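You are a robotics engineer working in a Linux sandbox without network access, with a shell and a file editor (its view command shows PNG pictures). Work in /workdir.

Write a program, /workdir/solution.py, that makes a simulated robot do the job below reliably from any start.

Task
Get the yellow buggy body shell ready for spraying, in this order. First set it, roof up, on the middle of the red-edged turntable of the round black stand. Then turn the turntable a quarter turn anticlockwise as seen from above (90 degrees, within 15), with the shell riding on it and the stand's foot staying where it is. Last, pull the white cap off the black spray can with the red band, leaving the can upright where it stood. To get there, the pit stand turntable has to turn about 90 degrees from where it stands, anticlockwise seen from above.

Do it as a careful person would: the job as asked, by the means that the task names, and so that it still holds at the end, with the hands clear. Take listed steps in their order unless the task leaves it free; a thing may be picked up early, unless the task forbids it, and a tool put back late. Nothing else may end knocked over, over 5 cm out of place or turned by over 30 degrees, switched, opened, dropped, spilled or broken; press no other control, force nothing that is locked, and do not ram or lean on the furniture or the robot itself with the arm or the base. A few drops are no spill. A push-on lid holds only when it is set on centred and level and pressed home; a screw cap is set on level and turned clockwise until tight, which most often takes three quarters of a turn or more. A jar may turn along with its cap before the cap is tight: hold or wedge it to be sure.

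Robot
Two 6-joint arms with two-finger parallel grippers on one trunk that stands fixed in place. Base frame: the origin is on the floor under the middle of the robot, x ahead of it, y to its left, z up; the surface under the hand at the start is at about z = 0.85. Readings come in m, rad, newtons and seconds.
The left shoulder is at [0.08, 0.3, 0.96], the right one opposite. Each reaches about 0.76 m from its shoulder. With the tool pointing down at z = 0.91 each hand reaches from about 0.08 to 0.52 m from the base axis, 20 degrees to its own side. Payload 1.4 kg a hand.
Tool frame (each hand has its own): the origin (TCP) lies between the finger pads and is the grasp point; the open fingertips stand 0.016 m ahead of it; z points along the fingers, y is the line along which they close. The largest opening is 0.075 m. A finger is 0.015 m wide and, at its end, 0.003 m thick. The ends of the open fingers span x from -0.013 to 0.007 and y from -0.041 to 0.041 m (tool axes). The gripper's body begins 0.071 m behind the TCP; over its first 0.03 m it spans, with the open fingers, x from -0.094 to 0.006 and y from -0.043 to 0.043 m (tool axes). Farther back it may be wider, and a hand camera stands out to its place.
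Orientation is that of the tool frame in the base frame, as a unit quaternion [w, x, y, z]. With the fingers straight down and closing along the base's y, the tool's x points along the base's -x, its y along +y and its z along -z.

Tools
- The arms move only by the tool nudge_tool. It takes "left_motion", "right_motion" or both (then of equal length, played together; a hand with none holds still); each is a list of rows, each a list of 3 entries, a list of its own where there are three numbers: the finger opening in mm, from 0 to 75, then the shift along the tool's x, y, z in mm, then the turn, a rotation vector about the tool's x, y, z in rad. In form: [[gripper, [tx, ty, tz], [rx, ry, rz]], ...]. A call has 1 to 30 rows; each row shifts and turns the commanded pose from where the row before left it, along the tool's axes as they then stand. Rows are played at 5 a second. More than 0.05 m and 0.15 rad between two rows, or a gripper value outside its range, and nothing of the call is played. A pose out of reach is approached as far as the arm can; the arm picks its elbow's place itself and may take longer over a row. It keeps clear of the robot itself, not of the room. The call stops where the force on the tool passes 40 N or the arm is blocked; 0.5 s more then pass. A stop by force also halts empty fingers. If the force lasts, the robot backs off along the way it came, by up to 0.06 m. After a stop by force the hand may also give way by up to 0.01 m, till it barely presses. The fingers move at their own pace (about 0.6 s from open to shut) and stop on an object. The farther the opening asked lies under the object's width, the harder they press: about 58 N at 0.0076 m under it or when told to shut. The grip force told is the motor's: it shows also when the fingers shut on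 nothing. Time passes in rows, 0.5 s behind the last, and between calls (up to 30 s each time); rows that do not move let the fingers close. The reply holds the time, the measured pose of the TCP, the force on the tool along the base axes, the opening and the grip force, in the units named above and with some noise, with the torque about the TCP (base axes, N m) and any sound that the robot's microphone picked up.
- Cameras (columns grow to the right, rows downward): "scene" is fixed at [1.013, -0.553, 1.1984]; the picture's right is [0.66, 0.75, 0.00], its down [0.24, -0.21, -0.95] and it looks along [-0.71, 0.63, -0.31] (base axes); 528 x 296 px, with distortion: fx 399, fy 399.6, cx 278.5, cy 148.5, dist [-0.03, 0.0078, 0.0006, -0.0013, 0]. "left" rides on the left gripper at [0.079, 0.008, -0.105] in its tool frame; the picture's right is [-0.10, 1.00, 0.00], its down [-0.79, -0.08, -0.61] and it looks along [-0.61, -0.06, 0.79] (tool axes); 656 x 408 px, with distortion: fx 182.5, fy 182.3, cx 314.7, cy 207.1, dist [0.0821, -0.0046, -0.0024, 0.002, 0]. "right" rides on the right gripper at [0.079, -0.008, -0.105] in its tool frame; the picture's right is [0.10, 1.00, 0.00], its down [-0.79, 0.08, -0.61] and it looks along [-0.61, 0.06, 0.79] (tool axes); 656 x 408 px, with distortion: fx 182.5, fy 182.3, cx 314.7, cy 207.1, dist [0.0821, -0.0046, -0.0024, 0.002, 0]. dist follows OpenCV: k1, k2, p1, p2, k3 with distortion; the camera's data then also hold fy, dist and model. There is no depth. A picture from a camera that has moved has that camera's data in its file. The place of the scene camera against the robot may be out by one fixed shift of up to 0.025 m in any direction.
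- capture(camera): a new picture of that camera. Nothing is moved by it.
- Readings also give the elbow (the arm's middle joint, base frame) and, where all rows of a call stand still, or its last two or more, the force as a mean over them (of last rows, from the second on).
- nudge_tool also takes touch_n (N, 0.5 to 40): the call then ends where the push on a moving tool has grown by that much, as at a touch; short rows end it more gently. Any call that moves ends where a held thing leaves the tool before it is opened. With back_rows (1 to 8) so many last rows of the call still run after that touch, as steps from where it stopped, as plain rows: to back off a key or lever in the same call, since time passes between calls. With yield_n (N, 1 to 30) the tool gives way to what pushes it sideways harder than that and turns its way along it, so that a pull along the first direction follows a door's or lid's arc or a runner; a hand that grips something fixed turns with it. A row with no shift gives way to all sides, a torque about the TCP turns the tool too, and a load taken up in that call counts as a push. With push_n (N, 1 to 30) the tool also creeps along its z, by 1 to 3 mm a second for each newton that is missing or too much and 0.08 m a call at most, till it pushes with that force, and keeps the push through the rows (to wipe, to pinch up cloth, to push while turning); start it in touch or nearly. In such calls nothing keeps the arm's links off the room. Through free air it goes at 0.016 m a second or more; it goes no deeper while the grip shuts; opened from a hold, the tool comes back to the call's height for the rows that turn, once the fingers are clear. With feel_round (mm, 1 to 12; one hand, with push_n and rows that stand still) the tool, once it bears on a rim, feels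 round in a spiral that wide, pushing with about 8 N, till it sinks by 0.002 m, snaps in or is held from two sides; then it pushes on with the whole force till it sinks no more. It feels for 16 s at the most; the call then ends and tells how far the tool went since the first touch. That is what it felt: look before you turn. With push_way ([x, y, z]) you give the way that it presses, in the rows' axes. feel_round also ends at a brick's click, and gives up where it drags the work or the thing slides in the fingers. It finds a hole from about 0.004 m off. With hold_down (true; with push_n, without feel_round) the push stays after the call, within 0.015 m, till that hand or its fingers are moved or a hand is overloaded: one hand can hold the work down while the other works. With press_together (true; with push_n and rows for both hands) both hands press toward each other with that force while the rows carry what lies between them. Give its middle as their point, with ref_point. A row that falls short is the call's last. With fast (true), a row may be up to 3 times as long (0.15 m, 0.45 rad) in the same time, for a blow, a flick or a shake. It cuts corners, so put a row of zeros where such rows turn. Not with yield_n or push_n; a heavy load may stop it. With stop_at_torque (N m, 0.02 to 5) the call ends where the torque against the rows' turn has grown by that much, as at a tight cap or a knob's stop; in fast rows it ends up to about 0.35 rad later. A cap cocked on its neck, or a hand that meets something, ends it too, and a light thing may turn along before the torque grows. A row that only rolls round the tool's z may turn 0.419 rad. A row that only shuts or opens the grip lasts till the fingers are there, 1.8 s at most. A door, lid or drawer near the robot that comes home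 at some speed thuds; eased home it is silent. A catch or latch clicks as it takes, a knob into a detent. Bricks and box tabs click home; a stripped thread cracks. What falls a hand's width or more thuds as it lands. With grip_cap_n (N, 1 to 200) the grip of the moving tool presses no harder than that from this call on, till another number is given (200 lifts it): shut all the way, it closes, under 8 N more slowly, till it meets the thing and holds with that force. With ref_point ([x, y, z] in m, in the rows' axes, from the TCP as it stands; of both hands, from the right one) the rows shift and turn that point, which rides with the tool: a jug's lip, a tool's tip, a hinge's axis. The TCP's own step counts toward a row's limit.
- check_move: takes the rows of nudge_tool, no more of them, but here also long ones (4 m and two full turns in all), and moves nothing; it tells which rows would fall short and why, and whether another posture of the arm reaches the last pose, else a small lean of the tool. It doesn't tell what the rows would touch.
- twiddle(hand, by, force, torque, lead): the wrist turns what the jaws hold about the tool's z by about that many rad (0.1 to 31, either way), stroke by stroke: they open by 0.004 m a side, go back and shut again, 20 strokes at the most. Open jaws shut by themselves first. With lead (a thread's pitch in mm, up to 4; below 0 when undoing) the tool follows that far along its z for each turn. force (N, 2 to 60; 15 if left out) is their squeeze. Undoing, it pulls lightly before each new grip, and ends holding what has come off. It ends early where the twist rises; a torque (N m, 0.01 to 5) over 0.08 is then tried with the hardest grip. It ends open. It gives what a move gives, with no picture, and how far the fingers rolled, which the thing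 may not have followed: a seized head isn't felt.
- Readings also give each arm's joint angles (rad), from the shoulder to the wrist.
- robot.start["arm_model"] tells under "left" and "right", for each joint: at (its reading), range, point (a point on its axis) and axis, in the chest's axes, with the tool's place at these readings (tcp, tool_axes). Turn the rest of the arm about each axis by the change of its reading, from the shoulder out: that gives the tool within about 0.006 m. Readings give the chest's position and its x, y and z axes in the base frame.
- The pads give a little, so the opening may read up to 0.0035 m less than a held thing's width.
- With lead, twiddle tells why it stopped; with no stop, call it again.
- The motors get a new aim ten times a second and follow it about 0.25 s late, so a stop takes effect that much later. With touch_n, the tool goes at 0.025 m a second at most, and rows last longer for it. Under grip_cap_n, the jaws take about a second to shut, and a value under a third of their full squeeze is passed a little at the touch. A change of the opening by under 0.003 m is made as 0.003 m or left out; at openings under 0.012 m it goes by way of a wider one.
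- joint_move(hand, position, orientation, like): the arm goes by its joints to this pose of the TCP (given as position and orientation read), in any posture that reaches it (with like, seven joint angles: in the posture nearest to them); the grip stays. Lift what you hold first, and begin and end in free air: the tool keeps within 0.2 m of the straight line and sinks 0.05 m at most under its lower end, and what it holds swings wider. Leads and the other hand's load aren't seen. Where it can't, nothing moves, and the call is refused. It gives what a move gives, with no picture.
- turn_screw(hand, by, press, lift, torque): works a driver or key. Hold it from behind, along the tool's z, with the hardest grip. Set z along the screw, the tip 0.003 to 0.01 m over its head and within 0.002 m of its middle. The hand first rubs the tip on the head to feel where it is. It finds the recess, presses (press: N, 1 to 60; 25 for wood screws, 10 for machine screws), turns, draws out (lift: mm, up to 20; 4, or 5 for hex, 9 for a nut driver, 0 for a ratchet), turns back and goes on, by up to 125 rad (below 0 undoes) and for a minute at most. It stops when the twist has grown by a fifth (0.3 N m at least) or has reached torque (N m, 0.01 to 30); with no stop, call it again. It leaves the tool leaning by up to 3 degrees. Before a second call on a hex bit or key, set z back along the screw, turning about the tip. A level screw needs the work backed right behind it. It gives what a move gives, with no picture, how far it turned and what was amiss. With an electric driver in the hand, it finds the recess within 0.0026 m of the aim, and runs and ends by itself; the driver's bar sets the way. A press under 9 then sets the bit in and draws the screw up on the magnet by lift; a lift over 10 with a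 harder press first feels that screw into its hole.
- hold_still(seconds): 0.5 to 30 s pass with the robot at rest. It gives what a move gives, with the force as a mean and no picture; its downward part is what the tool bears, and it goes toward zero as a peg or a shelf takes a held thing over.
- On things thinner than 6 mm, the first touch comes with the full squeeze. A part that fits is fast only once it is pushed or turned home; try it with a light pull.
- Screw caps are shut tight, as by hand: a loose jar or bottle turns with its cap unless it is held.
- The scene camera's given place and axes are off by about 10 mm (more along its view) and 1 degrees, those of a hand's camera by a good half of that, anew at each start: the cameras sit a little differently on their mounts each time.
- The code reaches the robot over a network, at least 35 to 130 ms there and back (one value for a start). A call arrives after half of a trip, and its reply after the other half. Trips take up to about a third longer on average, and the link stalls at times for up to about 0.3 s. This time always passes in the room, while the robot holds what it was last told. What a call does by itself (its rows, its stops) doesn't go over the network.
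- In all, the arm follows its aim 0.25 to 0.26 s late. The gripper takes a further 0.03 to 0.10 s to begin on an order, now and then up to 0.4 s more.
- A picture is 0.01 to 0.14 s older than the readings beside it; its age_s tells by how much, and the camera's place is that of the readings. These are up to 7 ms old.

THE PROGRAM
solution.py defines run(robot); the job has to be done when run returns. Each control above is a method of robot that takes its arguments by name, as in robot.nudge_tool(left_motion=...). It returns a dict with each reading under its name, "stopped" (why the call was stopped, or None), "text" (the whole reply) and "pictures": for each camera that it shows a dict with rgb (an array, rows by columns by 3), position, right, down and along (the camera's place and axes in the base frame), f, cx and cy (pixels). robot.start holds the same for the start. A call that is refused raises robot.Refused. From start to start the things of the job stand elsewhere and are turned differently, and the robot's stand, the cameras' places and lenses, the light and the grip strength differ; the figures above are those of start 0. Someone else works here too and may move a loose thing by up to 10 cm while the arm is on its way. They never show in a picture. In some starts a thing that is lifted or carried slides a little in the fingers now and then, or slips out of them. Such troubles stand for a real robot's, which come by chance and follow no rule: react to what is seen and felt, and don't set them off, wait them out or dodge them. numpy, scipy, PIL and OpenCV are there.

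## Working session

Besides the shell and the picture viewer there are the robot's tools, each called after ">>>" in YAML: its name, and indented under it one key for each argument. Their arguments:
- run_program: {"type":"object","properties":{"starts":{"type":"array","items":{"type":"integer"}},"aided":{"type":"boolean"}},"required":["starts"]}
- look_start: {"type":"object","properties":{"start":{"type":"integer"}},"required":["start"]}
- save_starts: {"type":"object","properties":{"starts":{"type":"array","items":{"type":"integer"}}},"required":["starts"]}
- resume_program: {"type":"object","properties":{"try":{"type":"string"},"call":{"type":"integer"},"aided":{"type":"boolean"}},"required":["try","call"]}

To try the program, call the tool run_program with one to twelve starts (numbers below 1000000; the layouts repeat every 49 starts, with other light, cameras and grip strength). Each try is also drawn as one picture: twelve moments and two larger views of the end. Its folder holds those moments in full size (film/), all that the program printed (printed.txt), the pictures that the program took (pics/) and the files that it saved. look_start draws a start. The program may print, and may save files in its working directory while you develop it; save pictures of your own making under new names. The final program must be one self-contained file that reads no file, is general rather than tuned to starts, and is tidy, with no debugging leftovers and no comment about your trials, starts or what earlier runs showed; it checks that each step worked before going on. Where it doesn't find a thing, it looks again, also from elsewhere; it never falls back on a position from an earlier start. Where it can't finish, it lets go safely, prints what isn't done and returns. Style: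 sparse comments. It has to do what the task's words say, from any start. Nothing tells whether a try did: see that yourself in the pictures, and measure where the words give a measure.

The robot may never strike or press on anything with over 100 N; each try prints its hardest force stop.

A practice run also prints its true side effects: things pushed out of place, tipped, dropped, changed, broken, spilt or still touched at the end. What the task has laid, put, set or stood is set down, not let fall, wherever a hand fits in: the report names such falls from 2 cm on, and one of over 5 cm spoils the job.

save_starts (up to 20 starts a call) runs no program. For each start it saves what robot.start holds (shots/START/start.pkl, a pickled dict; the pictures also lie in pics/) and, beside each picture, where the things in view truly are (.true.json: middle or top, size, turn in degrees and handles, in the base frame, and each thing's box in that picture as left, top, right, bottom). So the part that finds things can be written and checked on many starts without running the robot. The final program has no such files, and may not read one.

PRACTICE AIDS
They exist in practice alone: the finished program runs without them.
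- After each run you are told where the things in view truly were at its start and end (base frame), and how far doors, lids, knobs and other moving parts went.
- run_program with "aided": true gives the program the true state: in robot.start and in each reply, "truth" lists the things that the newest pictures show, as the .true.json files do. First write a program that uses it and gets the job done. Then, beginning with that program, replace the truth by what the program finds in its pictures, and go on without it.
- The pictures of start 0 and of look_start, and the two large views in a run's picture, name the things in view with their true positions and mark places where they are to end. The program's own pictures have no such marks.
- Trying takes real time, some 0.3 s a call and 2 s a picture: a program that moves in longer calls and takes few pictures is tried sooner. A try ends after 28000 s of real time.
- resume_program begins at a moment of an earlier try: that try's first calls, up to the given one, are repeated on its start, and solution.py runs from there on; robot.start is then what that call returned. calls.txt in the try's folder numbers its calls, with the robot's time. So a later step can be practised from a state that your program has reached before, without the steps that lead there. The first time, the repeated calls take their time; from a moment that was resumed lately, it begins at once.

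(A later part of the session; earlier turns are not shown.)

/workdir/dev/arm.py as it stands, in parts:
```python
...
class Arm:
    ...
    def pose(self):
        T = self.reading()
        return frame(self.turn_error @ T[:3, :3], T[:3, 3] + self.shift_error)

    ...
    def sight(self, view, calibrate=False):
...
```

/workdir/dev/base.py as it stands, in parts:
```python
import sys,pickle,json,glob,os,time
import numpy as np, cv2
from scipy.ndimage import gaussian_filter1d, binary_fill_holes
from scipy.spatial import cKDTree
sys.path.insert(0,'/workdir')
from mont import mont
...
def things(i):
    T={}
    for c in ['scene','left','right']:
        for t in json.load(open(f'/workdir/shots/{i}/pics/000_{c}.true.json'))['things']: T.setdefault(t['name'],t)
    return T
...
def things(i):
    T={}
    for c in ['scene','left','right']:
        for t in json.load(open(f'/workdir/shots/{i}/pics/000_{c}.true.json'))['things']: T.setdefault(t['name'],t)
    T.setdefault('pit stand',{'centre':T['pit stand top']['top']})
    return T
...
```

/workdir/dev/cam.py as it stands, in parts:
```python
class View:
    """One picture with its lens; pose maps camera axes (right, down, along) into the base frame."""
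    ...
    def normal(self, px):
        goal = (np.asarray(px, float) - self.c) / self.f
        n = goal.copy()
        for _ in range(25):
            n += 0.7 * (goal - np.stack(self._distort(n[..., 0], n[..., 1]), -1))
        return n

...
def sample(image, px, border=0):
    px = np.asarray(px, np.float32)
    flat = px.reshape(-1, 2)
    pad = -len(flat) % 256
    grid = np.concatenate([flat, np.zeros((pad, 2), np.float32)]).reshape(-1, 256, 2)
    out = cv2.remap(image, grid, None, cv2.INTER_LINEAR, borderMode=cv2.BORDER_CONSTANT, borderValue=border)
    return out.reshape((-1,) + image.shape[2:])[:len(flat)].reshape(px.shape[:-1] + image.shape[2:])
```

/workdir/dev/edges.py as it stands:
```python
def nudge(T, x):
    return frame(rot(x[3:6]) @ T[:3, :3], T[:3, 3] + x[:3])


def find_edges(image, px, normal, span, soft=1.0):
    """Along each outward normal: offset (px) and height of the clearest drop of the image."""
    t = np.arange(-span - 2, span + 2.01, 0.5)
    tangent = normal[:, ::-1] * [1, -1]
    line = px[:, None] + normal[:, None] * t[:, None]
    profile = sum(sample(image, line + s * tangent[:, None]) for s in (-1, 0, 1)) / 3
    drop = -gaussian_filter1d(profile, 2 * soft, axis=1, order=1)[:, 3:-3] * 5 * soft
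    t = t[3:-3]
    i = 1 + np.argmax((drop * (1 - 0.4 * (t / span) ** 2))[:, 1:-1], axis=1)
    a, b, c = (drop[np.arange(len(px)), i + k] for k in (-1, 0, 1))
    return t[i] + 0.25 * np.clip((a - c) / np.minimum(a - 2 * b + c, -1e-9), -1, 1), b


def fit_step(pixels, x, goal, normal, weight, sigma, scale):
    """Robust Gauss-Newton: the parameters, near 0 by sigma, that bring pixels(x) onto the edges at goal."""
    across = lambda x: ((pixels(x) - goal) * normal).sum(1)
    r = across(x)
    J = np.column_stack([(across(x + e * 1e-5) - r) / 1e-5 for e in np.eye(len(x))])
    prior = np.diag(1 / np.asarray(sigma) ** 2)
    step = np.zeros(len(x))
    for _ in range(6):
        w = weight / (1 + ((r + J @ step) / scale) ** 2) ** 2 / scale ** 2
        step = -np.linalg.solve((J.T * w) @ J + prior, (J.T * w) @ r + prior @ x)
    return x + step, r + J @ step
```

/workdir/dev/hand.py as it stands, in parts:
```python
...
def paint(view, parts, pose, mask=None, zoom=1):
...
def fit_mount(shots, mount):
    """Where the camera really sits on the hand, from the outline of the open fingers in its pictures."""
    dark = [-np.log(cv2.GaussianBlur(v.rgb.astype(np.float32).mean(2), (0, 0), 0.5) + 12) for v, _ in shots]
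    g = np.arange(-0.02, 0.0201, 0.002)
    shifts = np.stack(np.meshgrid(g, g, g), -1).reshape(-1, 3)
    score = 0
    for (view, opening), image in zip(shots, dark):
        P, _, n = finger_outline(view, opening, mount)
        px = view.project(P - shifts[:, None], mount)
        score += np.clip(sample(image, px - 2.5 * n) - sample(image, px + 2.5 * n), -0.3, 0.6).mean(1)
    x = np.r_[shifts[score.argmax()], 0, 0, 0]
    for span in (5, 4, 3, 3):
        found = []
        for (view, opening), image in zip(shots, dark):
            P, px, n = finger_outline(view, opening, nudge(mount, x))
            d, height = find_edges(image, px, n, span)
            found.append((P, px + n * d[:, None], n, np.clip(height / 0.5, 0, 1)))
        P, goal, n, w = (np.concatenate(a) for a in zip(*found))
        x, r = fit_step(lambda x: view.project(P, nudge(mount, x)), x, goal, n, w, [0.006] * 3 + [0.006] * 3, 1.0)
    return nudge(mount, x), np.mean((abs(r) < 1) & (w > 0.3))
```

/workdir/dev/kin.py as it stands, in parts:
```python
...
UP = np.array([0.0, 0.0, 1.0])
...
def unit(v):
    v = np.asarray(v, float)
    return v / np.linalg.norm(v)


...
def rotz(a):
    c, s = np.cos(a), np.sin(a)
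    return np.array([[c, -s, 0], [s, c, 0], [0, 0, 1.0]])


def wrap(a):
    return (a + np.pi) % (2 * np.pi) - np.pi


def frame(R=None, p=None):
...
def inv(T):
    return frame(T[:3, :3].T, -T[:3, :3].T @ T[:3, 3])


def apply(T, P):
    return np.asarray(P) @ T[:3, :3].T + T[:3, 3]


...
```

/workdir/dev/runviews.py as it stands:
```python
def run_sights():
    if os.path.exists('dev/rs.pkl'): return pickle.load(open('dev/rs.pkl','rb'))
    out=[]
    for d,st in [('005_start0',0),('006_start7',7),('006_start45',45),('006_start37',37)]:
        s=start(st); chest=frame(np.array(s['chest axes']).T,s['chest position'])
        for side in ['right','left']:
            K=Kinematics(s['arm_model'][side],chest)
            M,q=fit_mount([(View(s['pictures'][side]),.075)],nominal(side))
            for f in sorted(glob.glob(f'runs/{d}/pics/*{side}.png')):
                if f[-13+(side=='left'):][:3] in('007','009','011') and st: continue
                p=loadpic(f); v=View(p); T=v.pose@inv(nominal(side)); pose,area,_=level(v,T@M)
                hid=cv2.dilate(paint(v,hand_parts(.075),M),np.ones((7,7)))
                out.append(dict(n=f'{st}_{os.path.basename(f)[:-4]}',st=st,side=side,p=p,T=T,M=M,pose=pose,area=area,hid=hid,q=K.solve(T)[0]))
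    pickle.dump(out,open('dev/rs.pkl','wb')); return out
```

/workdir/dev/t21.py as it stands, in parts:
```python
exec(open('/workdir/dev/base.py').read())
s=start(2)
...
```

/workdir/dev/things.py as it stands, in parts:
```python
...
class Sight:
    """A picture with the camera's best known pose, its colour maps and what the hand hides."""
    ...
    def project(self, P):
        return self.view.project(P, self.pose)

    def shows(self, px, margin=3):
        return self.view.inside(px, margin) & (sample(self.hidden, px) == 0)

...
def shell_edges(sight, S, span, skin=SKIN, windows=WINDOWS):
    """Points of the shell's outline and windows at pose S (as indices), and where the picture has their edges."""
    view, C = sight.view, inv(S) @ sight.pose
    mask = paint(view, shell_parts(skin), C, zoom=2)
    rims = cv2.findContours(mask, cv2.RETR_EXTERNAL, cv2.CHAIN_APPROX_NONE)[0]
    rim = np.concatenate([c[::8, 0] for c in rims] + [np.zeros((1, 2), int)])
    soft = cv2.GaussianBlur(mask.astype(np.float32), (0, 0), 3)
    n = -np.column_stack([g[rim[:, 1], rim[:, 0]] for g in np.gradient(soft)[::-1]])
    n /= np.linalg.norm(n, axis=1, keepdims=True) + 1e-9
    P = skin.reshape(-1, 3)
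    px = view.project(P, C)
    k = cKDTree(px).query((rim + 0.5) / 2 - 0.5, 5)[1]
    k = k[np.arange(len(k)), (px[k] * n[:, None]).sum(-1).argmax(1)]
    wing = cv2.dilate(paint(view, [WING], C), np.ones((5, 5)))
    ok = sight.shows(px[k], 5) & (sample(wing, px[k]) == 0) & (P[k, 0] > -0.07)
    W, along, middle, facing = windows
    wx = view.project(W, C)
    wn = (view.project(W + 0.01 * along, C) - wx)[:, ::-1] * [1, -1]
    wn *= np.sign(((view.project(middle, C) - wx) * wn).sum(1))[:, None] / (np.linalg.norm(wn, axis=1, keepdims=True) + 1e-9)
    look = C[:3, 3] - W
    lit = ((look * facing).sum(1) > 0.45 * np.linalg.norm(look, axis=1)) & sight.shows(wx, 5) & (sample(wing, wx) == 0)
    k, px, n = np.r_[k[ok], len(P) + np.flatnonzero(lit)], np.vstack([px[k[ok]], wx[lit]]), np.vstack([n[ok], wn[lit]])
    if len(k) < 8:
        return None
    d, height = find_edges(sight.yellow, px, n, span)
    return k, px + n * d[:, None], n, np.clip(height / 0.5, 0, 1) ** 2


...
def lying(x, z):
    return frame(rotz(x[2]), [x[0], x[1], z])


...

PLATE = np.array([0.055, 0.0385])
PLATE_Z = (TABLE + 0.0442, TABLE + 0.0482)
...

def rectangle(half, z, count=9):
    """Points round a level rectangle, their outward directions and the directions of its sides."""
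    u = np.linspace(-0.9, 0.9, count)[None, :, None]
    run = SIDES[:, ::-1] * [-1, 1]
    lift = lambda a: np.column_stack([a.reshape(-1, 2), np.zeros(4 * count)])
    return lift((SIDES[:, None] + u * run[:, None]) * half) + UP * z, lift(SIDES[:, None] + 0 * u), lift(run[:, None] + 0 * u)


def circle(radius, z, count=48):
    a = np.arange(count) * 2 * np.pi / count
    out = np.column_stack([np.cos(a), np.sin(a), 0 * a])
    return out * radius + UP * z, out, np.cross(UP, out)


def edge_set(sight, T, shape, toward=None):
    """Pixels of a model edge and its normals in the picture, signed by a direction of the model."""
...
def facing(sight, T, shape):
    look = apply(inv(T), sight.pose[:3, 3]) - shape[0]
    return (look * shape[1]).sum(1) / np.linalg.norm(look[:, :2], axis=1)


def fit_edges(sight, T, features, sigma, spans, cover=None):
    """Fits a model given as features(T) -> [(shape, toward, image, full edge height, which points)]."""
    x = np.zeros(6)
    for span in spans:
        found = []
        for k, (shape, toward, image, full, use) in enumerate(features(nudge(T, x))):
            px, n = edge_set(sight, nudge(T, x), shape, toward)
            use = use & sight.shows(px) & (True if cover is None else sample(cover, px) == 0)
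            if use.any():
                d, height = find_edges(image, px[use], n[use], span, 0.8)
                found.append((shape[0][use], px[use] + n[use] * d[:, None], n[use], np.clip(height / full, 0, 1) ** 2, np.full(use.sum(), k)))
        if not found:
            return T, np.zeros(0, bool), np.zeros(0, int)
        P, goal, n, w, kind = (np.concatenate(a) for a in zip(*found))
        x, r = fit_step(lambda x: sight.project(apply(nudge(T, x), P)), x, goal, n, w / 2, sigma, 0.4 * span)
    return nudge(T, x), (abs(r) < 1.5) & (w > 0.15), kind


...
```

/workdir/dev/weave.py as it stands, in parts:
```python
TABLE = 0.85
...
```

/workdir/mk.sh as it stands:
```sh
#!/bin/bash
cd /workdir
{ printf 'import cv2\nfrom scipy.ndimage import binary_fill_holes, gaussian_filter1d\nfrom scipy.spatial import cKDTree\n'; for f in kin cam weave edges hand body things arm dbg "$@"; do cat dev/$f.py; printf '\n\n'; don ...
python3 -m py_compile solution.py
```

```bash
cd /workdir; cp dev/things.py dev/things0.py; python3 - <<'E'
s=open('dev/things.py').read()
a=s.index('PLATE = np.array'); b=s.index('def rectangle')
s=s[:a]+'''PLATE, PLATE_Z = np.array([0.055, 0.0385]), (0.0442, 0.0482)
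PAD, PAD_Z = np.array([0.052, 0.035]), 0.052
FOOT_RADIUS, FOOT_Z = 0.062, 0.007
SIDES = np.array([[1, 0], [0, 1], [-1, 0], [0, -1]])


'''+s[b:]
s=s.replace('''def rectangle(half, z, count=9):
    """Points round a level rectangle, their outward directions and the directions of its sides."""
    u = np.linspace(-0.9, 0.9, count)[None, :, None]
    run = SIDES[:, ::-1] * [-1, 1]
    lift = lambda a: np.column_stack([a.reshape(-1, 2), np.zeros(4 * count)])
''','''def rectangle(half, z, places=np.linspace(-0.9, 0.9, 9)):
    """Points round a level rectangle, their outward directions and the directions of its sides."""
    u = np.asarray(places)[None, :, None]
    run = SIDES[:, ::-1] * [-1, 1]
    lift = lambda a: np.column_stack([a.reshape(-1, 2), np.zeros(4 * u.size)])
''')
a=s.index('def fit_edges')
s=s[:a]+'''def fit_edges(sight, T, features, sigma, spans):
    """Fits a model given as features(T) -> [(shape, toward, search, which points)]; tells which points hold."""
    x = np.zeros(6)
    for span in spans:
        found = []
        for k, (shape, toward, search, use) in enumerate(features(nudge(T, x))):
            px, n = edge_set(sight, nudge(T, x), shape, toward)
            use = use & sight.shows(px)
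            if use.any():
                d, clear = search(px[use], n[use], span)
                found.append((shape[0][use], px[use] + n[use] * d[:, None], n[use], np.clip(clear, 0, 1) ** 2, np.full(use.sum(), k)))
        if not found:
            return T, np.zeros(0, bool), np.zeros(0, int)
        P, goal, n, w, kind = (np.concatenate(a) for a in zip(*found))
        x, r = fit_step(lambda x: sight.project(apply(nudge(T, x), P)), x, goal, n, w / 2, sigma, 0.4 * span)
    return nudge(T, x), (abs(r) < 1.5) & (w > 0.15), kind


def fit_stand(sight, T, spans=(5, 4, 3, 3)):
    """Refines the stand's pose (x along the turntable); counts the points borne out, and due, on its red edge and foot."""
    low, high, pad = rectangle(PLATE, PLATE_Z[0]), rectangle(PAD, PLATE_Z[1]), rectangle(PAD, PAD_Z)
    foot, crown = circle(FOOT_RADIUS, 0), circle(FOOT_RADIUS, FOOT_Z)
    red, dark = partial(find_edges, sight.red / 0.4), partial(find_edges, -sight.gray / 0.8)

    def features(T):
        near = facing(sight, T, low) > 0.15
        plate = paint(sight.view, [np.vstack([rectangle(PLATE + 0.006, z)[0] for z in (PLATE_Z[0], PAD_Z)])], inv(T) @ sight.pose)
        free = lambda shape: sample(plate, sight.project(apply(T, shape[0]))) == 0
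        return [(low, None, red, near), (high, UP, red, near), (foot, None, dark, (facing(sight, T, foot) > 0.1) & free(foot)),
                (crown, UP, dark, (facing(sight, T, crown) > 0.3) & free(crown)), (pad, None, dark, facing(sight, T, pad) < -0.15)]

    T, good, kind = fit_edges(sight, T, features, (0.01, 0.01, 0.001, 0.005, 0.005, 0.1), spans)
    return T, np.array([[good[m].sum(), m.sum()] for m in (kind < 2, kind == 2)])


def plan_view(sight, image, z, x, y):
    X, Y = np.meshgrid(x, y, indexing="ij")
    return sample(image * (sight.hidden == 0), sight.project(np.dstack([X, Y, np.full_like(X, z)])))


def peaks(score, count, gap):
    score = score.copy()
    for _ in range(count):
        i, j = np.unravel_index(score.argmax(), score.shape)
        yield i, j
        score[max(0, i - gap):i + gap, max(0, j - gap):j + gap] = -np.inf


def stand_score(sight, T, counts):
    def redness(shape, use=True):
        px = sight.project(apply(T, shape[0]))
        return sample(sight.red, px[sight.shows(px) & use]).sum() / max(np.sum(sight.shows(px) & use), 1)

    beyond = rectangle(PLATE, np.mean(PLATE_Z), [-1.3, -1.18, 1.18, 1.3])
    stray = redness(beyond, facing(sight, T, beyond) > 0.15) + sum(redness(rectangle(PAD * k, PAD_Z)) for k in (0.3, 0.55, 0.8))
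    return (counts[:, 0] / np.maximum(counts[:, 1], [24, 14])).sum() - 1.5 * stray


def find_stand(sight):
    """Pose of the stand (x along its bare turntable, origin under its middle), or None."""
    res = 0.002
    x, y = np.arange(0.2, 0.9, res), np.arange(-0.45, 0.45, res)
    red = plan_view(sight, sight.red, TABLE + np.mean(PLATE_Z), x, y)
    X, Y = np.meshgrid(*[np.arange(-40, 41) * res] * 2, indexing="ij")
    angles = np.arange(24) * np.pi / 24
    maps = []
    for a in angles:
        out = np.maximum(abs(X * np.cos(a) + Y * np.sin(a)) - PLATE[0], abs(Y * np.cos(a) - X * np.sin(a)) - PLATE[1])
        ring, beside = abs(out) < 0.003, (abs(out) > 0.009) & (out < 0.018)
        maps.append(cv2.filter2D(red, -1, (ring / ring.sum() - 1.5 * beside / beside.sum()).astype(np.float32), borderType=cv2.BORDER_CONSTANT))
    maps = np.array(maps)
    best = (1.3, None)
    for i, j in peaks(maps.max(0), 10, 6):
        T = lying([x[i], y[j], angles[maps[:, i, j].argmax()]], TABLE)
        corner = np.sign(apply(inv(T), sight.pose[:3, 3])[:2])
        for guess in (T, T @ lying([*corner * (PLATE - PLATE[::-1]), np.pi / 2], 0)):
            fit = fit_stand(sight, guess)
            best = max(best, (stand_score(sight, *fit), fit[0]), key=lambda t: t[0])
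    return best[1]


CAN_RADIUS = 0.033
BAND_Z, CAP_Z = (0.1335, 0.1442), (0.147, 0.199)


def can_side(sight, T, sign, low, high, count=8):
    """Points on one side of the can's outline between two heights."""
    eye = apply(inv(T), sight.pose[:3, 3])[:2]
    out = rotz(sign * np.arccos(min(CAN_RADIUS / np.linalg.norm(eye), 0.99))) @ unit([*eye, 0])
    return out * CAN_RADIUS + np.outer(np.linspace(low, high, count), UP), np.tile(out, (count, 1)), np.tile(UP, (count, 1))


def fit_can(sight, T, lean=0.005, spans=(6, 4, 3, 3)):
    """Refines the can's pose; counts the points borne out, and due, on its band, its body and its cap."""
    band, foot = circle(CAN_RADIUS, BAND_Z[1]), circle(CAN_RADIUS, 0.001)
    red, dark = partial(find_edges, sight.red / 0.4), partial(find_edges, -sight.gray / 1.2)
    line = partial(find_line, np.log(sight.view.rgb.astype(np.float32) + 20) / 0.5)
    stretches = [(0.012, 0.045), (0.05, 0.085), (0.09, 0.125), (0.153, 0.19)]
    middle = frame(p=0.12 * UP)

    def features(M):
        T = M @ inv(middle)
        found = [(band, UP, red, facing(sight, T, band) > 0.25), (foot, None, dark, facing(sight, T, foot) > 0.4)]
        found += [(can_side(sight, T, s, BAND_Z[0] + 0.002, BAND_Z[1] - 0.002, 4), None, red, True) for s in (1, -1)]
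        found += [(can_side(sight, T, s, *z), None, line, True) for z in stretches for s in (1, -1)]
        return [((shape[0] - middle[:3, 3], *shape[1:]), *rest) for shape, *rest in found]

    M, good, kind = fit_edges(sight, T @ middle, features, (0.01, 0.01, 0.2 * lean + 0.001, lean, lean, 1e-4), spans)
    return M @ inv(middle), np.array([[good[m].sum(), m.sum()] for m in (kind == 0, (kind >= 2) & (kind < 10), kind >= 10)])


def is_can(counts):
    return counts[0, 0] >= max(6, 0.7 * counts[0, 1]) and counts[1:, 0].sum() >= max(20, 0.45 * counts[1:, 1].sum())


def find_can(sight):
    """Pose of the upright can (origin under its middle), or None."""
    x, y = np.arange(0.2, 0.85, 0.003), np.arange(-0.45, 0.5, 0.003)
    C = np.dstack([*np.meshgrid(x, y, indexing="ij"), np.full((len(x), len(y)), TABLE)])
    to = (sight.pose[:3, 3] - C) * [1, 1, 0]
    far = np.linalg.norm(to, axis=-1, keepdims=True)
    to /= far + 1e-9
    side = np.cross(UP, to)
    red = sight.red * (sight.hidden == 0)
    at = lambda a, r, z: sample(red, sight.project(C + r * (np.cos(a) * to + np.sin(a) * side) + UP * z))
    score = sum(at(a, CAN_RADIUS, BAND_Z[1] - 0.003) + at(a, CAN_RADIUS, BAND_Z[0] + 0.003)
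                - at(a, CAN_RADIUS, BAND_Z[1] + 0.006) - at(a, CAN_RADIUS, 0.1) for a in np.linspace(-1.1, 1.1, 5)) / 10
    score -= sum(at(s * 1.45, CAN_RADIUS + 0.005, np.mean(BAND_Z)) for s in (1, -1)) / 4
    score[far[..., 0] < 0.06] = 0
    best = (0, None)
    for i, j in peaks(score, 6, 4):
        if score[i, j] > 0.3:
            T, counts = fit_can(sight, frame(p=C[i, j]))
            if is_can(counts):
                best = max(best, (score[i, j] + counts[:, 0].sum() / 60, T), key=lambda t: t[0])
    return best[1]
'''
s=s.replace('find_edges(sight.yellow, px, n, span)','find_edges(sight.yellow, px, n, span, 1.0)')
open('dev/things.py','w').write(s)
s=open('dev/edges.py').read()
a=s.index('def find_edges'); b=s.index('def fit_step')
s=s[:a]+'''def slopes(image, px, normal, span, soft):
    t = np.arange(-span - 2, span + 2.01, 0.5)
    tangent = normal[:, ::-1] * [1, -1]
    line = px[:, None] + normal[:, None] * t[:, None]
    profile = sum(sample(image, line + s * tangent[:, None]) for s in (-1, 0, 1)) / 3
    return t[3:-3], -gaussian_filter1d(profile, 2 * soft, axis=1, order=1)[:, 3:-3] * 5 * soft


def crests(t, drop, span):
    i = 1 + np.argmax((drop * (1 - 0.4 * (t / span) ** 2))[:, 1:-1], axis=1)
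    a, b, c = (drop[np.arange(len(drop)), i + k] for k in (-1, 0, 1))
    return t[i] + 0.25 * np.clip((a - c) / np.minimum(a - 2 * b + c, -1e-9), -1, 1), b


def find_edges(image, px, normal, span, soft=0.8):
    """Along each outward normal: offset (px) and height of the clearest drop of the image."""
    return crests(*slopes(image, px, normal, span, soft), span)


def find_line(image, px, normal, span):
    """The same for one straight edge of any colours through all the points."""
    t, drop = slopes(image, px, normal, span, 0.8)
    return crests(t, np.tile(abs(np.median(drop, axis=0)).mean(-1), (len(px), 1)), span)


'''+s[b:]
open('dev/edges.py','w').write(s)
s=open('dev/hand.py').read().replace('find_edges(image, px, n, span)','find_edges(image, px, n, span, 1.0)'); open('dev/hand.py','w').write(s)
s=open('dev/base.py').read().replace('import numpy as np, cv2','import numpy as np, cv2\nfrom functools import partial\nfrom itertools import product\nfrom scipy.spatial.distance import cdist'); open('dev/base.py','w').write(s)
s=open('mk.sh').read().replace("'import cv2\\n","'from functools import partial\\nfrom itertools import product\\nimport cv2\\nfrom scipy.spatial.distance import cdist\\n"); open('mk.sh','w').write(s)
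E
cat > dev/t10.py <<'E'
exec(open('dev/base.py').read()); exec(open('dev/runviews.py').read())
R=run_sights()
for d in R:
    t=things(d['st']); si=Sight(View(d['p']),d['pose'],d['hid']); line=f"{d['n']:13s} a{d['area']:.2f}"; show=False
    for name,fn,key,yaw in [('st',find_stand,'pit stand',0),('can',find_can,'red spray paint can',None)]:
        t0=time.time(); F=fn(si); c=np.array(t[key]['centre']); dist=np.linalg.norm(c-d['pose'][:3,3])
        P=c*[1,1,0]+(rectangle(PLATE,.896)[0] if name=='st' else circle(.033,.99)[0]); vis=si.shows(si.project(P)).mean()
        if F is None: line+=f' | {name} {"MISS" if vis>.9 else "-":4s} {dist:.2f} v{vis:.1f}'+' '*12; show|=vis>.9 and dist<.45
        else:
            e=(F[:3,3]-c)[:2]*1000; a=0 if yaw is None else np.degrees(wrap(2*(np.arctan2(F[1,0],F[0,0])-np.radians(yaw)))/2)
            line+=f' | {name} {e[0]:5.1f} {e[1]:5.1f} {a:4.1f} {dist:.2f} v{vis:.1f}'; show|=np.hypot(*e)>12 or abs(a)>4
    if show: print(line)
print(len(R))
E
time python3 dev/t10.py
```

```text
Traceback (most recent call last):
  File "/workdir/dev/t10.py", line 6, in <module>
    t0=time.time(); F=fn(si); c=np.array(t[key]['centre']); dist=np.linalg.norm(c-d['pose'][:3,3])
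                      ~~^^^^
  File "<string>", line 295, in find_stand
  File "<string>", line 272, in stand_score
  File "<string>", line 272, in <genexpr>
  File "<string>", line 269, in redness
  File "<string>", line 54, in sample
cv2.error: OpenCV(4.12.0) /io/opencv/modules/imgproc/src/imgwarp.cpp:1703: error: (-215:Assertion failed) !_map1.empty() in function 'remap'


real	0m1.089s
user	0m0.927s
sys	0m0.238s
```

```bash
cd /workdir; python3 - <<'E'
s=open('dev/cam.py').read()
s=s.replace("pad = -len(flat) % 256","pad = 256 - len(flat) % 256")
open('dev/cam.py','w').write(s)
E
time python3 dev/t10.py
```

```text
0_037_right   a0.08 | st MISS 0.18 v1.0             | can -    0.33 v0.5            
7_062_right   a0.04 | st MISS 0.36 v1.0             | can  24.7  62.1  0.0 0.63 v1.0
7_067_right   a0.04 | st  -1.1  -2.7  0.3 0.39 v1.0 | can   2.8  15.7  0.0 0.68 v1.0
7_072_right   a0.05 | st -    0.18 v0.7             | can  12.3  45.4  0.0 0.40 v1.0
7_075_right   a0.03 | st MISS 0.18 v1.0             | can   9.0  63.9  0.0 0.44 v1.0
7_077_right   a0.03 | st   4.3  -7.4  5.6 0.37 v1.0 | can  16.5  -6.7  0.0 0.59 v1.0
7_000_left    a0.03 | st  -3.1  -3.7 -8.7 0.45 v0.6 | can -    0.29 v0.0            
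7_087_left    a0.01 | st -    0.37 v0.4             | can MISS 0.19 v1.0            
45_032_right  a0.10 | st -14.1   0.1  0.2 0.37 v0.6 | can -14.4  14.9  0.0 0.66 v1.0
45_037_right  a0.07 | st MISS 0.39 v1.0             | can -    0.69 v0.0            
45_056_right  a0.06 | st  -9.3  -6.5  0.8 0.42 v1.0 | can  19.2 108.0  0.0 0.70 v0.8
45_061_right  a0.03 | st MISS 0.45 v1.0             | can -    0.74 v0.0            
45_066_right  a0.06 | st MISS 0.15 v1.0             | can -    0.41 v0.0            
45_069_right  a0.03 | st MISS 0.15 v0.9             | can  -8.0  11.0  0.0 0.45 v1.0
45_071_right  a0.04 | st -12.8   5.6 -0.3 0.39 v1.0 | can  -9.5  14.6  0.0 0.60 v1.0
45_074_left   a0.02 | st   3.4 -12.4  7.1 0.56 v1.0 | can  10.9 -12.4  0.0 0.38 v1.0
45_076_left   a0.04 | st MISS 0.46 v1.0             | can MISS 0.26 v1.0            
45_078_left   a0.02 | st MISS 0.43 v1.0             | can  12.3 -15.5  0.0 0.22 v1.0
45_081_left   a0.01 | st MISS 0.41 v1.0             | can MISS 0.19 v1.0            
45_083_left   a0.05 | st   2.2 -12.8  5.0 0.42 v1.0 | can  11.3 -14.3  0.0 0.20 v0.9
37_027_right  a0.08 | st   2.7  -6.9  4.2 0.32 v1.0 | can -    0.52 v0.0            
37_062_right  a0.05 | st MISS 0.39 v1.0             | can  41.9 119.7  0.0 0.61 v0.5
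37_067_right  a0.05 | st MISS 0.41 v1.0             | can   3.8 -16.1  0.0 0.66 v1.0
37_072_right  a0.06 | st -    0.19 v0.8             | can  38.5 254.6  0.0 0.39 v0.3
37_075_right  a0.04 | st MISS 0.18 v1.0             | can  -3.4 250.5  0.0 0.44 v0.4
37_077_right  a0.02 | st  10.1 -12.8  4.8 0.38 v1.0 | can  21.1  -3.6  0.0 0.56 v1.0
37_000_left   a0.01 | st   8.5  12.6 -17.1 0.51 v0.9 | can -    0.27 v0.0            
37_084_left   a0.03 | st  -2.9  -2.5 12.0 0.46 v1.0 | can   6.5  -2.6  0.0 0.22 v1.0
37_087_left   a0.01 | st MISS 0.44 v1.0             | can MISS 0.20 v1.0            
89
real	0m50.215s
user	0m50.266s
sys	0m0.172s
```

```bash
cd /workdir; ls; ls dev; cat mk.sh; wc -l dev/*.py
```

```text
__pycache__
crop.py
dev
mk.sh
mont.py
pics
runs
shots
solution.py
start0
v
arm.py
arm0.py
base.py
body.py
cam.py
dbg.py
e1.py
e2.py
e3.py
e4.py
e5.py
e6.py
e7.py
e8.py
e9.py
edges.py
fing.pkl
fing_ba.py
hand.py
kin.py
rs.pkl
rt.py
runviews.py
shell0.py
shell_ba.py
shelldata.py
shellp.pkl
sv.pkl
t1.py
t10.py
t11.py
t12.py
t13.py
t2.py
t20.py
t21.py
t22.py
t23.py
t24.py
t3.py
t4.py
t5.py
t6.py
t7.py
t8.py
t9.py
t_kin.py
t_reach.py
things.py
things0.py
truetool.pkl
weave.py
#!/bin/bash
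cd /workdir
{ printf 'from functools import partial\nfrom itertools import product\nimport cv2\nfrom scipy.spatial.distance import cdist\nfrom scipy.ndimage import binary_fill_holes, gaussian_filter1d\nfrom scipy.spatial import cKDTree\n'; for f in kin cam weave edges hand body things arm dbg "$@"; do cat dev/$f.py; printf '\n\n'; done; } > solution.py
python3 -m py_compile solution.py
   119 dev/arm.py
    48 dev/arm0.py
    40 dev/base.py
    30 dev/body.py
    55 dev/cam.py
    41 dev/dbg.py
    18 dev/e1.py
    50 dev/e2.py
    22 dev/e3.py
    26 dev/e4.py
    25 dev/e5.py
    36 dev/e6.py
    33 dev/e7.py
    14 dev/e8.py
    18 dev/e9.py
    40 dev/edges.py
    77 dev/fing_ba.py
    60 dev/hand.py
   120 dev/kin.py
     4 dev/rt.py
    14 dev/runviews.py
    26 dev/shell0.py
    61 dev/shell_ba.py
    10 dev/shelldata.py
    15 dev/t1.py
    13 dev/t10.py
    11 dev/t11.py
    53 dev/t12.py
    17 dev/t13.py
    26 dev/t2.py
     8 dev/t20.py
    20 dev/t21.py
    10 dev/t22.py
    20 dev/t23.py
    26 dev/t24.py
     9 dev/t3.py
    16 dev/t4.py
    15 dev/t5.py
     7 dev/t6.py
    14 dev/t7.py
    18 dev/t8.py
    18 dev/t9.py
    21 dev/t_kin.py
    26 dev/t_reach.py
   353 dev/things.py
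   349 dev/things0.py
    55 dev/weave.py
  2107 total
```

```bash
cd /workdir; cat dev/kin.py dev/cam.py dev/weave.py dev/edges.py
```

```text
import numpy as np
from scipy.spatial.transform import Rotation

UP = np.array([0.0, 0.0, 1.0])
STIFFNESS = np.array([80, 80, np.inf, 80, 10, 10, 10])


def unit(v):
    v = np.asarray(v, float)
    return v / np.linalg.norm(v)


def rot(v):
    return Rotation.from_rotvec(v).as_matrix()


def rotvec(R):
    return Rotation.from_matrix(R).as_rotvec()


def rotz(a):
    c, s = np.cos(a), np.sin(a)
    return np.array([[c, -s, 0], [s, c, 0], [0, 0, 1.0]])


def wrap(a):
    return (a + np.pi) % (2 * np.pi) - np.pi


def frame(R=None, p=None):
    T = np.eye(4)
    if R is not None:
        T[:3, :3] = R
    if p is not None:
        T[:3, 3] = p
    return T


def inv(T):
    return frame(T[:3, :3].T, -T[:3, :3].T @ T[:3, 3])


def apply(T, P):
    return np.asarray(P) @ T[:3, :3].T + T[:3, 3]


def shifted(T, v):
    return frame(T[:3, :3], T[:3, 3] + np.asarray(v))


def tool_frame(p, along, closing):
    z = unit(along)
    y = unit(np.asarray(closing) - z * np.dot(closing, z))
    return frame(np.column_stack([np.cross(y, z), y, z]), p)


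class Kinematics:
    """Closed-form model of one arm, taken from the robot's own description of it."""

    def __init__(self, model, chest):
        self.at = np.array(model["at"])
        self.range = np.array(model["range"])
        P = apply(chest, model["point"])
        A = np.array(model["axis"]) @ chest[:3, :3].T
        tcp = apply(chest, model["tcp"])
        axes = chest[:3, :3] @ np.array(model["tool_axes"]).T
        self.base = np.array([P[0, 0], P[0, 1], P[1, 2]])
        side = unit(A[1])
        ahead = np.cross(side, UP)
        self.azimuth = np.arctan2(ahead[1], ahead[0])
        wrist = P[6] + A[6] * np.dot(P[5] - P[6], A[6])
        self.lead = np.dot(P[1] - self.base, ahead)
        links = [P[3] - P[1], P[4] - P[3], wrist - P[4]]
        self.length = [np.hypot(v @ ahead, v[2]) for v in links]
        self.offset = (tcp - wrist) @ axes
        self.sign = np.array([np.sign(A[0, 2]), 1, 0, 1, 1, np.sign(A[5] @ ahead), np.sign(A[6] @ axes[:, 2])])
        pitch = [np.arctan2(v @ ahead, v[2]) for v in links]
        self.bend = wrap(self._split(axes, self.azimuth)[0] - pitch[2])
        _, swing, roll = self._split(axes, self.azimuth)
        self.zero = np.array([self.azimuth, pitch[0], 0, pitch[1] - pitch[0], wrap(pitch[2] - pitch[1]), swing, roll])

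    @staticmethod
    def _split(R, azimuth):
        M = rotz(-azimuth) @ R
        pitch = np.arctan2(M[0, 2], M[2, 2]) % (2 * np.pi)
        swing = np.arcsin(np.clip(M[1, 2], -1, 1))
        return pitch, swing, np.arctan2(M[1, 0], M[1, 1])

    def solve(self, T):
        """Joint angles for a tool pose and their least distance (rad) from a limit; below 0 if out of reach."""
        w = T[:3, 3] - T[:3, :3] @ self.offset - self.base
        azimuth = np.arctan2(w[1], w[0])
        pitch, swing, roll = self._split(T[:3, :3], azimuth)
        pitch -= self.bend
        a, b, c = self.length
        r = np.hypot(w[0], w[1]) - self.lead - c * np.sin(pitch)
        h = w[2] - c * np.cos(pitch)
        cos_elbow = (r * r + h * h - a * a - b * b) / (2 * a * b)
        elbow = np.arccos(np.clip(cos_elbow, -1, 1))
        upper = np.arctan2(r, h) - np.arctan2(b * np.sin(elbow), a + b * np.cos(elbow))
        angles = np.array([azimuth, upper, 0, elbow, pitch - upper - elbow, swing, roll])
        q = self.at + self.sign * wrap(angles - self.zero)
        room = np.delete(np.minimum(q - self.range[:, 0], self.range[:, 1] - q), 2).min()
        return q, min(room, elbow - 0.3 if cos_elbow < 1 else 0.7 - cos_elbow)

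    def joints(self, q):
        """Places of shoulder, elbow, wrist pitch joint and wrist centre, and the tool pose."""
        g = self.zero + self.sign * (np.asarray(q) - self.at)
        Z = rotz(g[0])
        pts = [self.base + Z[:, 0] * self.lead]
        for length, pitch in zip(self.length, np.cumsum(g[[1, 3, 4]])):
            pts.append(pts[-1] + length * (Z[:, 0] * np.sin(pitch) + UP * np.cos(pitch)))
        R = Z @ rot([0, pitch + self.bend, 0]) @ rot([-g[5], 0, 0]) @ rotz(g[6])
        return np.array(pts), frame(R, pts[-1] + R @ self.offset)

    def bearing(self, T, force):
        """The pose to command so that the soft joints rest at T and exert this force there."""
        q = self.solve(T)[0]
        lever = np.array([self.joints(q + e * 1e-5)[1][:3, 3] - self.joints(q)[1][:3, 3] for e in np.eye(7)]) / 1e-5
        return self.joints(q + lever @ force / STIFFNESS)[1] @ inv(self.joints(q)[1]) @ T
class View:
    """One picture with its lens; pose maps camera axes (right, down, along) into the base frame."""

    def __init__(self, pic):
        self.rgb = np.ascontiguousarray(pic["rgb"])
        self.f = np.array([pic["f"], pic.get("fy", pic["f"])])
        self.c = np.array([pic["cx"], pic["cy"]])
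        self.dist = np.array(pic.get("dist", np.zeros(5)), float)
        R = Rotation.from_matrix(np.column_stack([pic["right"], pic["down"], pic["along"]])).as_matrix()
        self.pose = frame(R, pic["position"])
        self.size = np.array(self.rgb.shape[1::-1])
        corners = np.array([[0, 0], [0, 1], [1, 0], [1, 1]]) * self.size
        self.limit = 1.1 * (self.normal(corners) ** 2).sum(-1).max()

    def _distort(self, x, y):
        k1, k2, p1, p2, k3 = self.dist
        r2 = x * x + y * y
        g = 1 + r2 * (k1 + r2 * (k2 + r2 * k3))
        return x * g + 2 * p1 * x * y + p2 * (r2 + 2 * x * x), y * g + p1 * (r2 + 2 * y * y) + 2 * p2 * x * y

    def normal(self, px):
        goal = (np.asarray(px, float) - self.c) / self.f
        n = goal.copy()
        for _ in range(25):
            n += 0.7 * (goal - np.stack(self._distort(n[..., 0], n[..., 1]), -1))
        return n

    def project(self, P, pose=None):
        """Pixels of points; those behind or far beside the camera land outside the picture."""
        C = apply(inv(self.pose if pose is None else pose), P)
        z = np.maximum(C[..., 2], 1e-4)
        x, y = C[..., 0] / z, C[..., 1] / z
        shrink = np.sqrt(np.minimum(1, self.limit / (x * x + y * y + 1e-12)))
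        return np.stack(self._distort(x * shrink, y * shrink), -1) * self.f + self.c

    def rays(self, px, pose=None):
        n = self.normal(px)
        return np.concatenate([n, np.ones_like(n[..., :1])], -1) @ (self.pose if pose is None else pose)[:3, :3].T

    def on_plane(self, px, z, pose=None):
        o = (self.pose if pose is None else pose)[:3, 3]
        d = self.rays(px, pose)
        return o + d * ((z - o[2]) / np.minimum(d[..., 2:], -1e-3))

    def inside(self, px, margin=2):
        return ((px >= margin) & (px <= self.size - 1 - margin)).all(-1)


def sample(image, px, border=0):
    px = np.asarray(px, np.float32)
    flat = px.reshape(-1, 2)
    pad = 256 - len(flat) % 256
    grid = np.concatenate([flat, np.zeros((pad, 2), np.float32)]).reshape(-1, 256, 2)
    out = cv2.remap(image, grid, None, cv2.INTER_LINEAR, borderMode=cv2.BORDER_CONSTANT, borderValue=border)
    return out.reshape((-1,) + image.shape[2:])[:len(flat)].reshape(px.shape[:-1] + image.shape[2:])
TABLE = 0.85
WEAVE = np.array([[80.4, -27.3], [27.3, 80.4]])


def weave_terms(view, gray, pose, waves, reach, blur, lag):
    """Phase drift of the mat's check between pairs of places, as seen from this pose."""
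    res = 0.002
    height = pose[2, 3] - TABLE
    half = min(reach * height, 0.36)
    g = np.arange(-half, half, res)
    X, Y = np.meshgrid(pose[0, 3] + g, pose[1, 3] + g, indexing="ij")
    P = np.dstack([X, Y, np.full_like(X, TABLE)])
    px = view.project(P, pose)
    seen = (view.inside(px) & (np.hypot(X - pose[0, 3], Y - pose[1, 3]) < half)).astype(np.float32)
    smooth = lambda a, s: cv2.GaussianBlur(a.astype(np.float32), (0, 0), s / res)
    flat = sample(gray, px)
    detail = (flat - smooth(flat * seen, 0.005) / (smooth(seen, 0.005) + 1e-6)) * seen
    energy = np.sqrt(smooth(detail ** 2, blur)) + 0.02
    Z = []
    for k in waves:
        phase = 2 * np.pi * (k[0] * X + k[1] * Y)
        Z.append((smooth(detail * np.cos(phase), blur) - 1j * smooth(detail * np.sin(phase), blur)) / energy)
    trust = np.clip((np.minimum(abs(Z[0]), abs(Z[1])) - 0.15) / 0.15, 0, 1) * seen
    every = (slice(None, None, 3),) * 2
    d, trust = (P - pose[:3, 3])[every], trust[every]
    slide = np.stack([np.cross(e, d) for e in np.eye(3)] + [np.broadcast_to(UP, d.shape)], -2)
    slide = slide[..., :2] - slide[..., 2:] * (d[..., :2] / d[..., 2:])[..., None, :]
    n = max(1, round(lag / res / 3))
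    rows = []
    for i, (k, z) in enumerate(zip(waves, Z)):
        z, J = z[every], slide @ k
        for a, b in ((np.s_[n:, :], np.s_[:-n, :]), (np.s_[:, n:], np.s_[:, :-n])):
            w = trust[a] * trust[b]
            m = w > 0
            rows.append(np.column_stack([(J[a] - J[b])[m], np.angle(z[a] * z[b].conj())[m] / (2 * np.pi), w[m],
                                         (d[a] - d[b])[m][:, :2], np.full(m.sum(), i)]))
    return np.concatenate(rows), trust.sum() * (3 * res) ** 2


def level(view, pose, waves=WEAVE):
    """The camera's true tilt, heading and height, from the check of the mat; and the area that told it."""
    gray = np.log(view.rgb.astype(np.float32).mean(2) + 8)
    pose, done = pose.copy(), np.zeros(4)
    prior = np.diag(1 / np.array([0.06, 0.06, 0.06, 0.012]) ** 2)
    for reach, blur, lag in [(1.6, 0.006, 0.006)] * 2 + [(2.2, 0.007, 0.012)] * 2 + [(2.8, 0.009, 0.03)] * 2 + [(2.8, 0.009, 0.06)] * 2:
        rows, area = weave_terms(view, gray, pose, waves, reach, blur, lag)
        J, drift, w = rows[:, :4], rows[:, 4], rows[:, 5]
        spread = 0.012 * np.sqrt(lag / 0.001)
        step = np.zeros(4)
        for _ in range(4):
            k = w / (1 + ((drift - J @ step) / (2 * spread)) ** 2) / spread ** 2 / 30
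            step = np.linalg.solve((J.T * k) @ J + prior, (J.T * k) @ drift - prior @ done)
        done += step
        pose = frame(rot(step[:3]) @ pose[:3, :3], pose[:3, 3] + UP * step[3])
    return pose, area, rows
def nudge(T, x):
    return frame(rot(x[3:6]) @ T[:3, :3], T[:3, 3] + x[:3])


def slopes(image, px, normal, span, soft):
    t = np.arange(-span - 2, span + 2.01, 0.5)
    tangent = normal[:, ::-1] * [1, -1]
    line = px[:, None] + normal[:, None] * t[:, None]
    profile = sum(sample(image, line + s * tangent[:, None]) for s in (-1, 0, 1)) / 3
    return t[3:-3], -gaussian_filter1d(profile, 2 * soft, axis=1, order=1)[:, 3:-3] * 5 * soft


def crests(t, drop, span):
    i = 1 + np.argmax((drop * (1 - 0.4 * (t / span) ** 2))[:, 1:-1], axis=1)
    a, b, c = (drop[np.arange(len(drop)), i + k] for k in (-1, 0, 1))
    return t[i] + 0.25 * np.clip((a - c) / np.minimum(a - 2 * b + c, -1e-9), -1, 1), b


def find_edges(image, px, normal, span, soft=0.8):
    """Along each outward normal: offset (px) and height of the clearest drop of the image."""
    return crests(*slopes(image, px, normal, span, soft), span)


def find_line(image, px, normal, span):
    """The same for one straight edge of any colours through all the points."""
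    t, drop = slopes(image, px, normal, span, 0.8)
    return crests(t, np.tile(abs(np.median(drop, axis=0)).mean(-1), (len(px), 1)), span)


def fit_step(pixels, x, goal, normal, weight, sigma, scale):
    """Robust Gauss-Newton: the parameters, near 0 by sigma, that bring pixels(x) onto the edges at goal."""
    across = lambda x: ((pixels(x) - goal) * normal).sum(1)
    r = across(x)
    J = np.column_stack([(across(x + e * 1e-5) - r) / 1e-5 for e in np.eye(len(x))])
    prior = np.diag(1 / np.asarray(sigma) ** 2)
    step = np.zeros(len(x))
    for _ in range(6):
        w = weight / (1 + ((r + J @ step) / scale) ** 2) ** 2 / scale ** 2
        step = -np.linalg.solve((J.T * w) @ J + prior, (J.T * w) @ r + prior @ x)
    return x + step, r + J @ step
```

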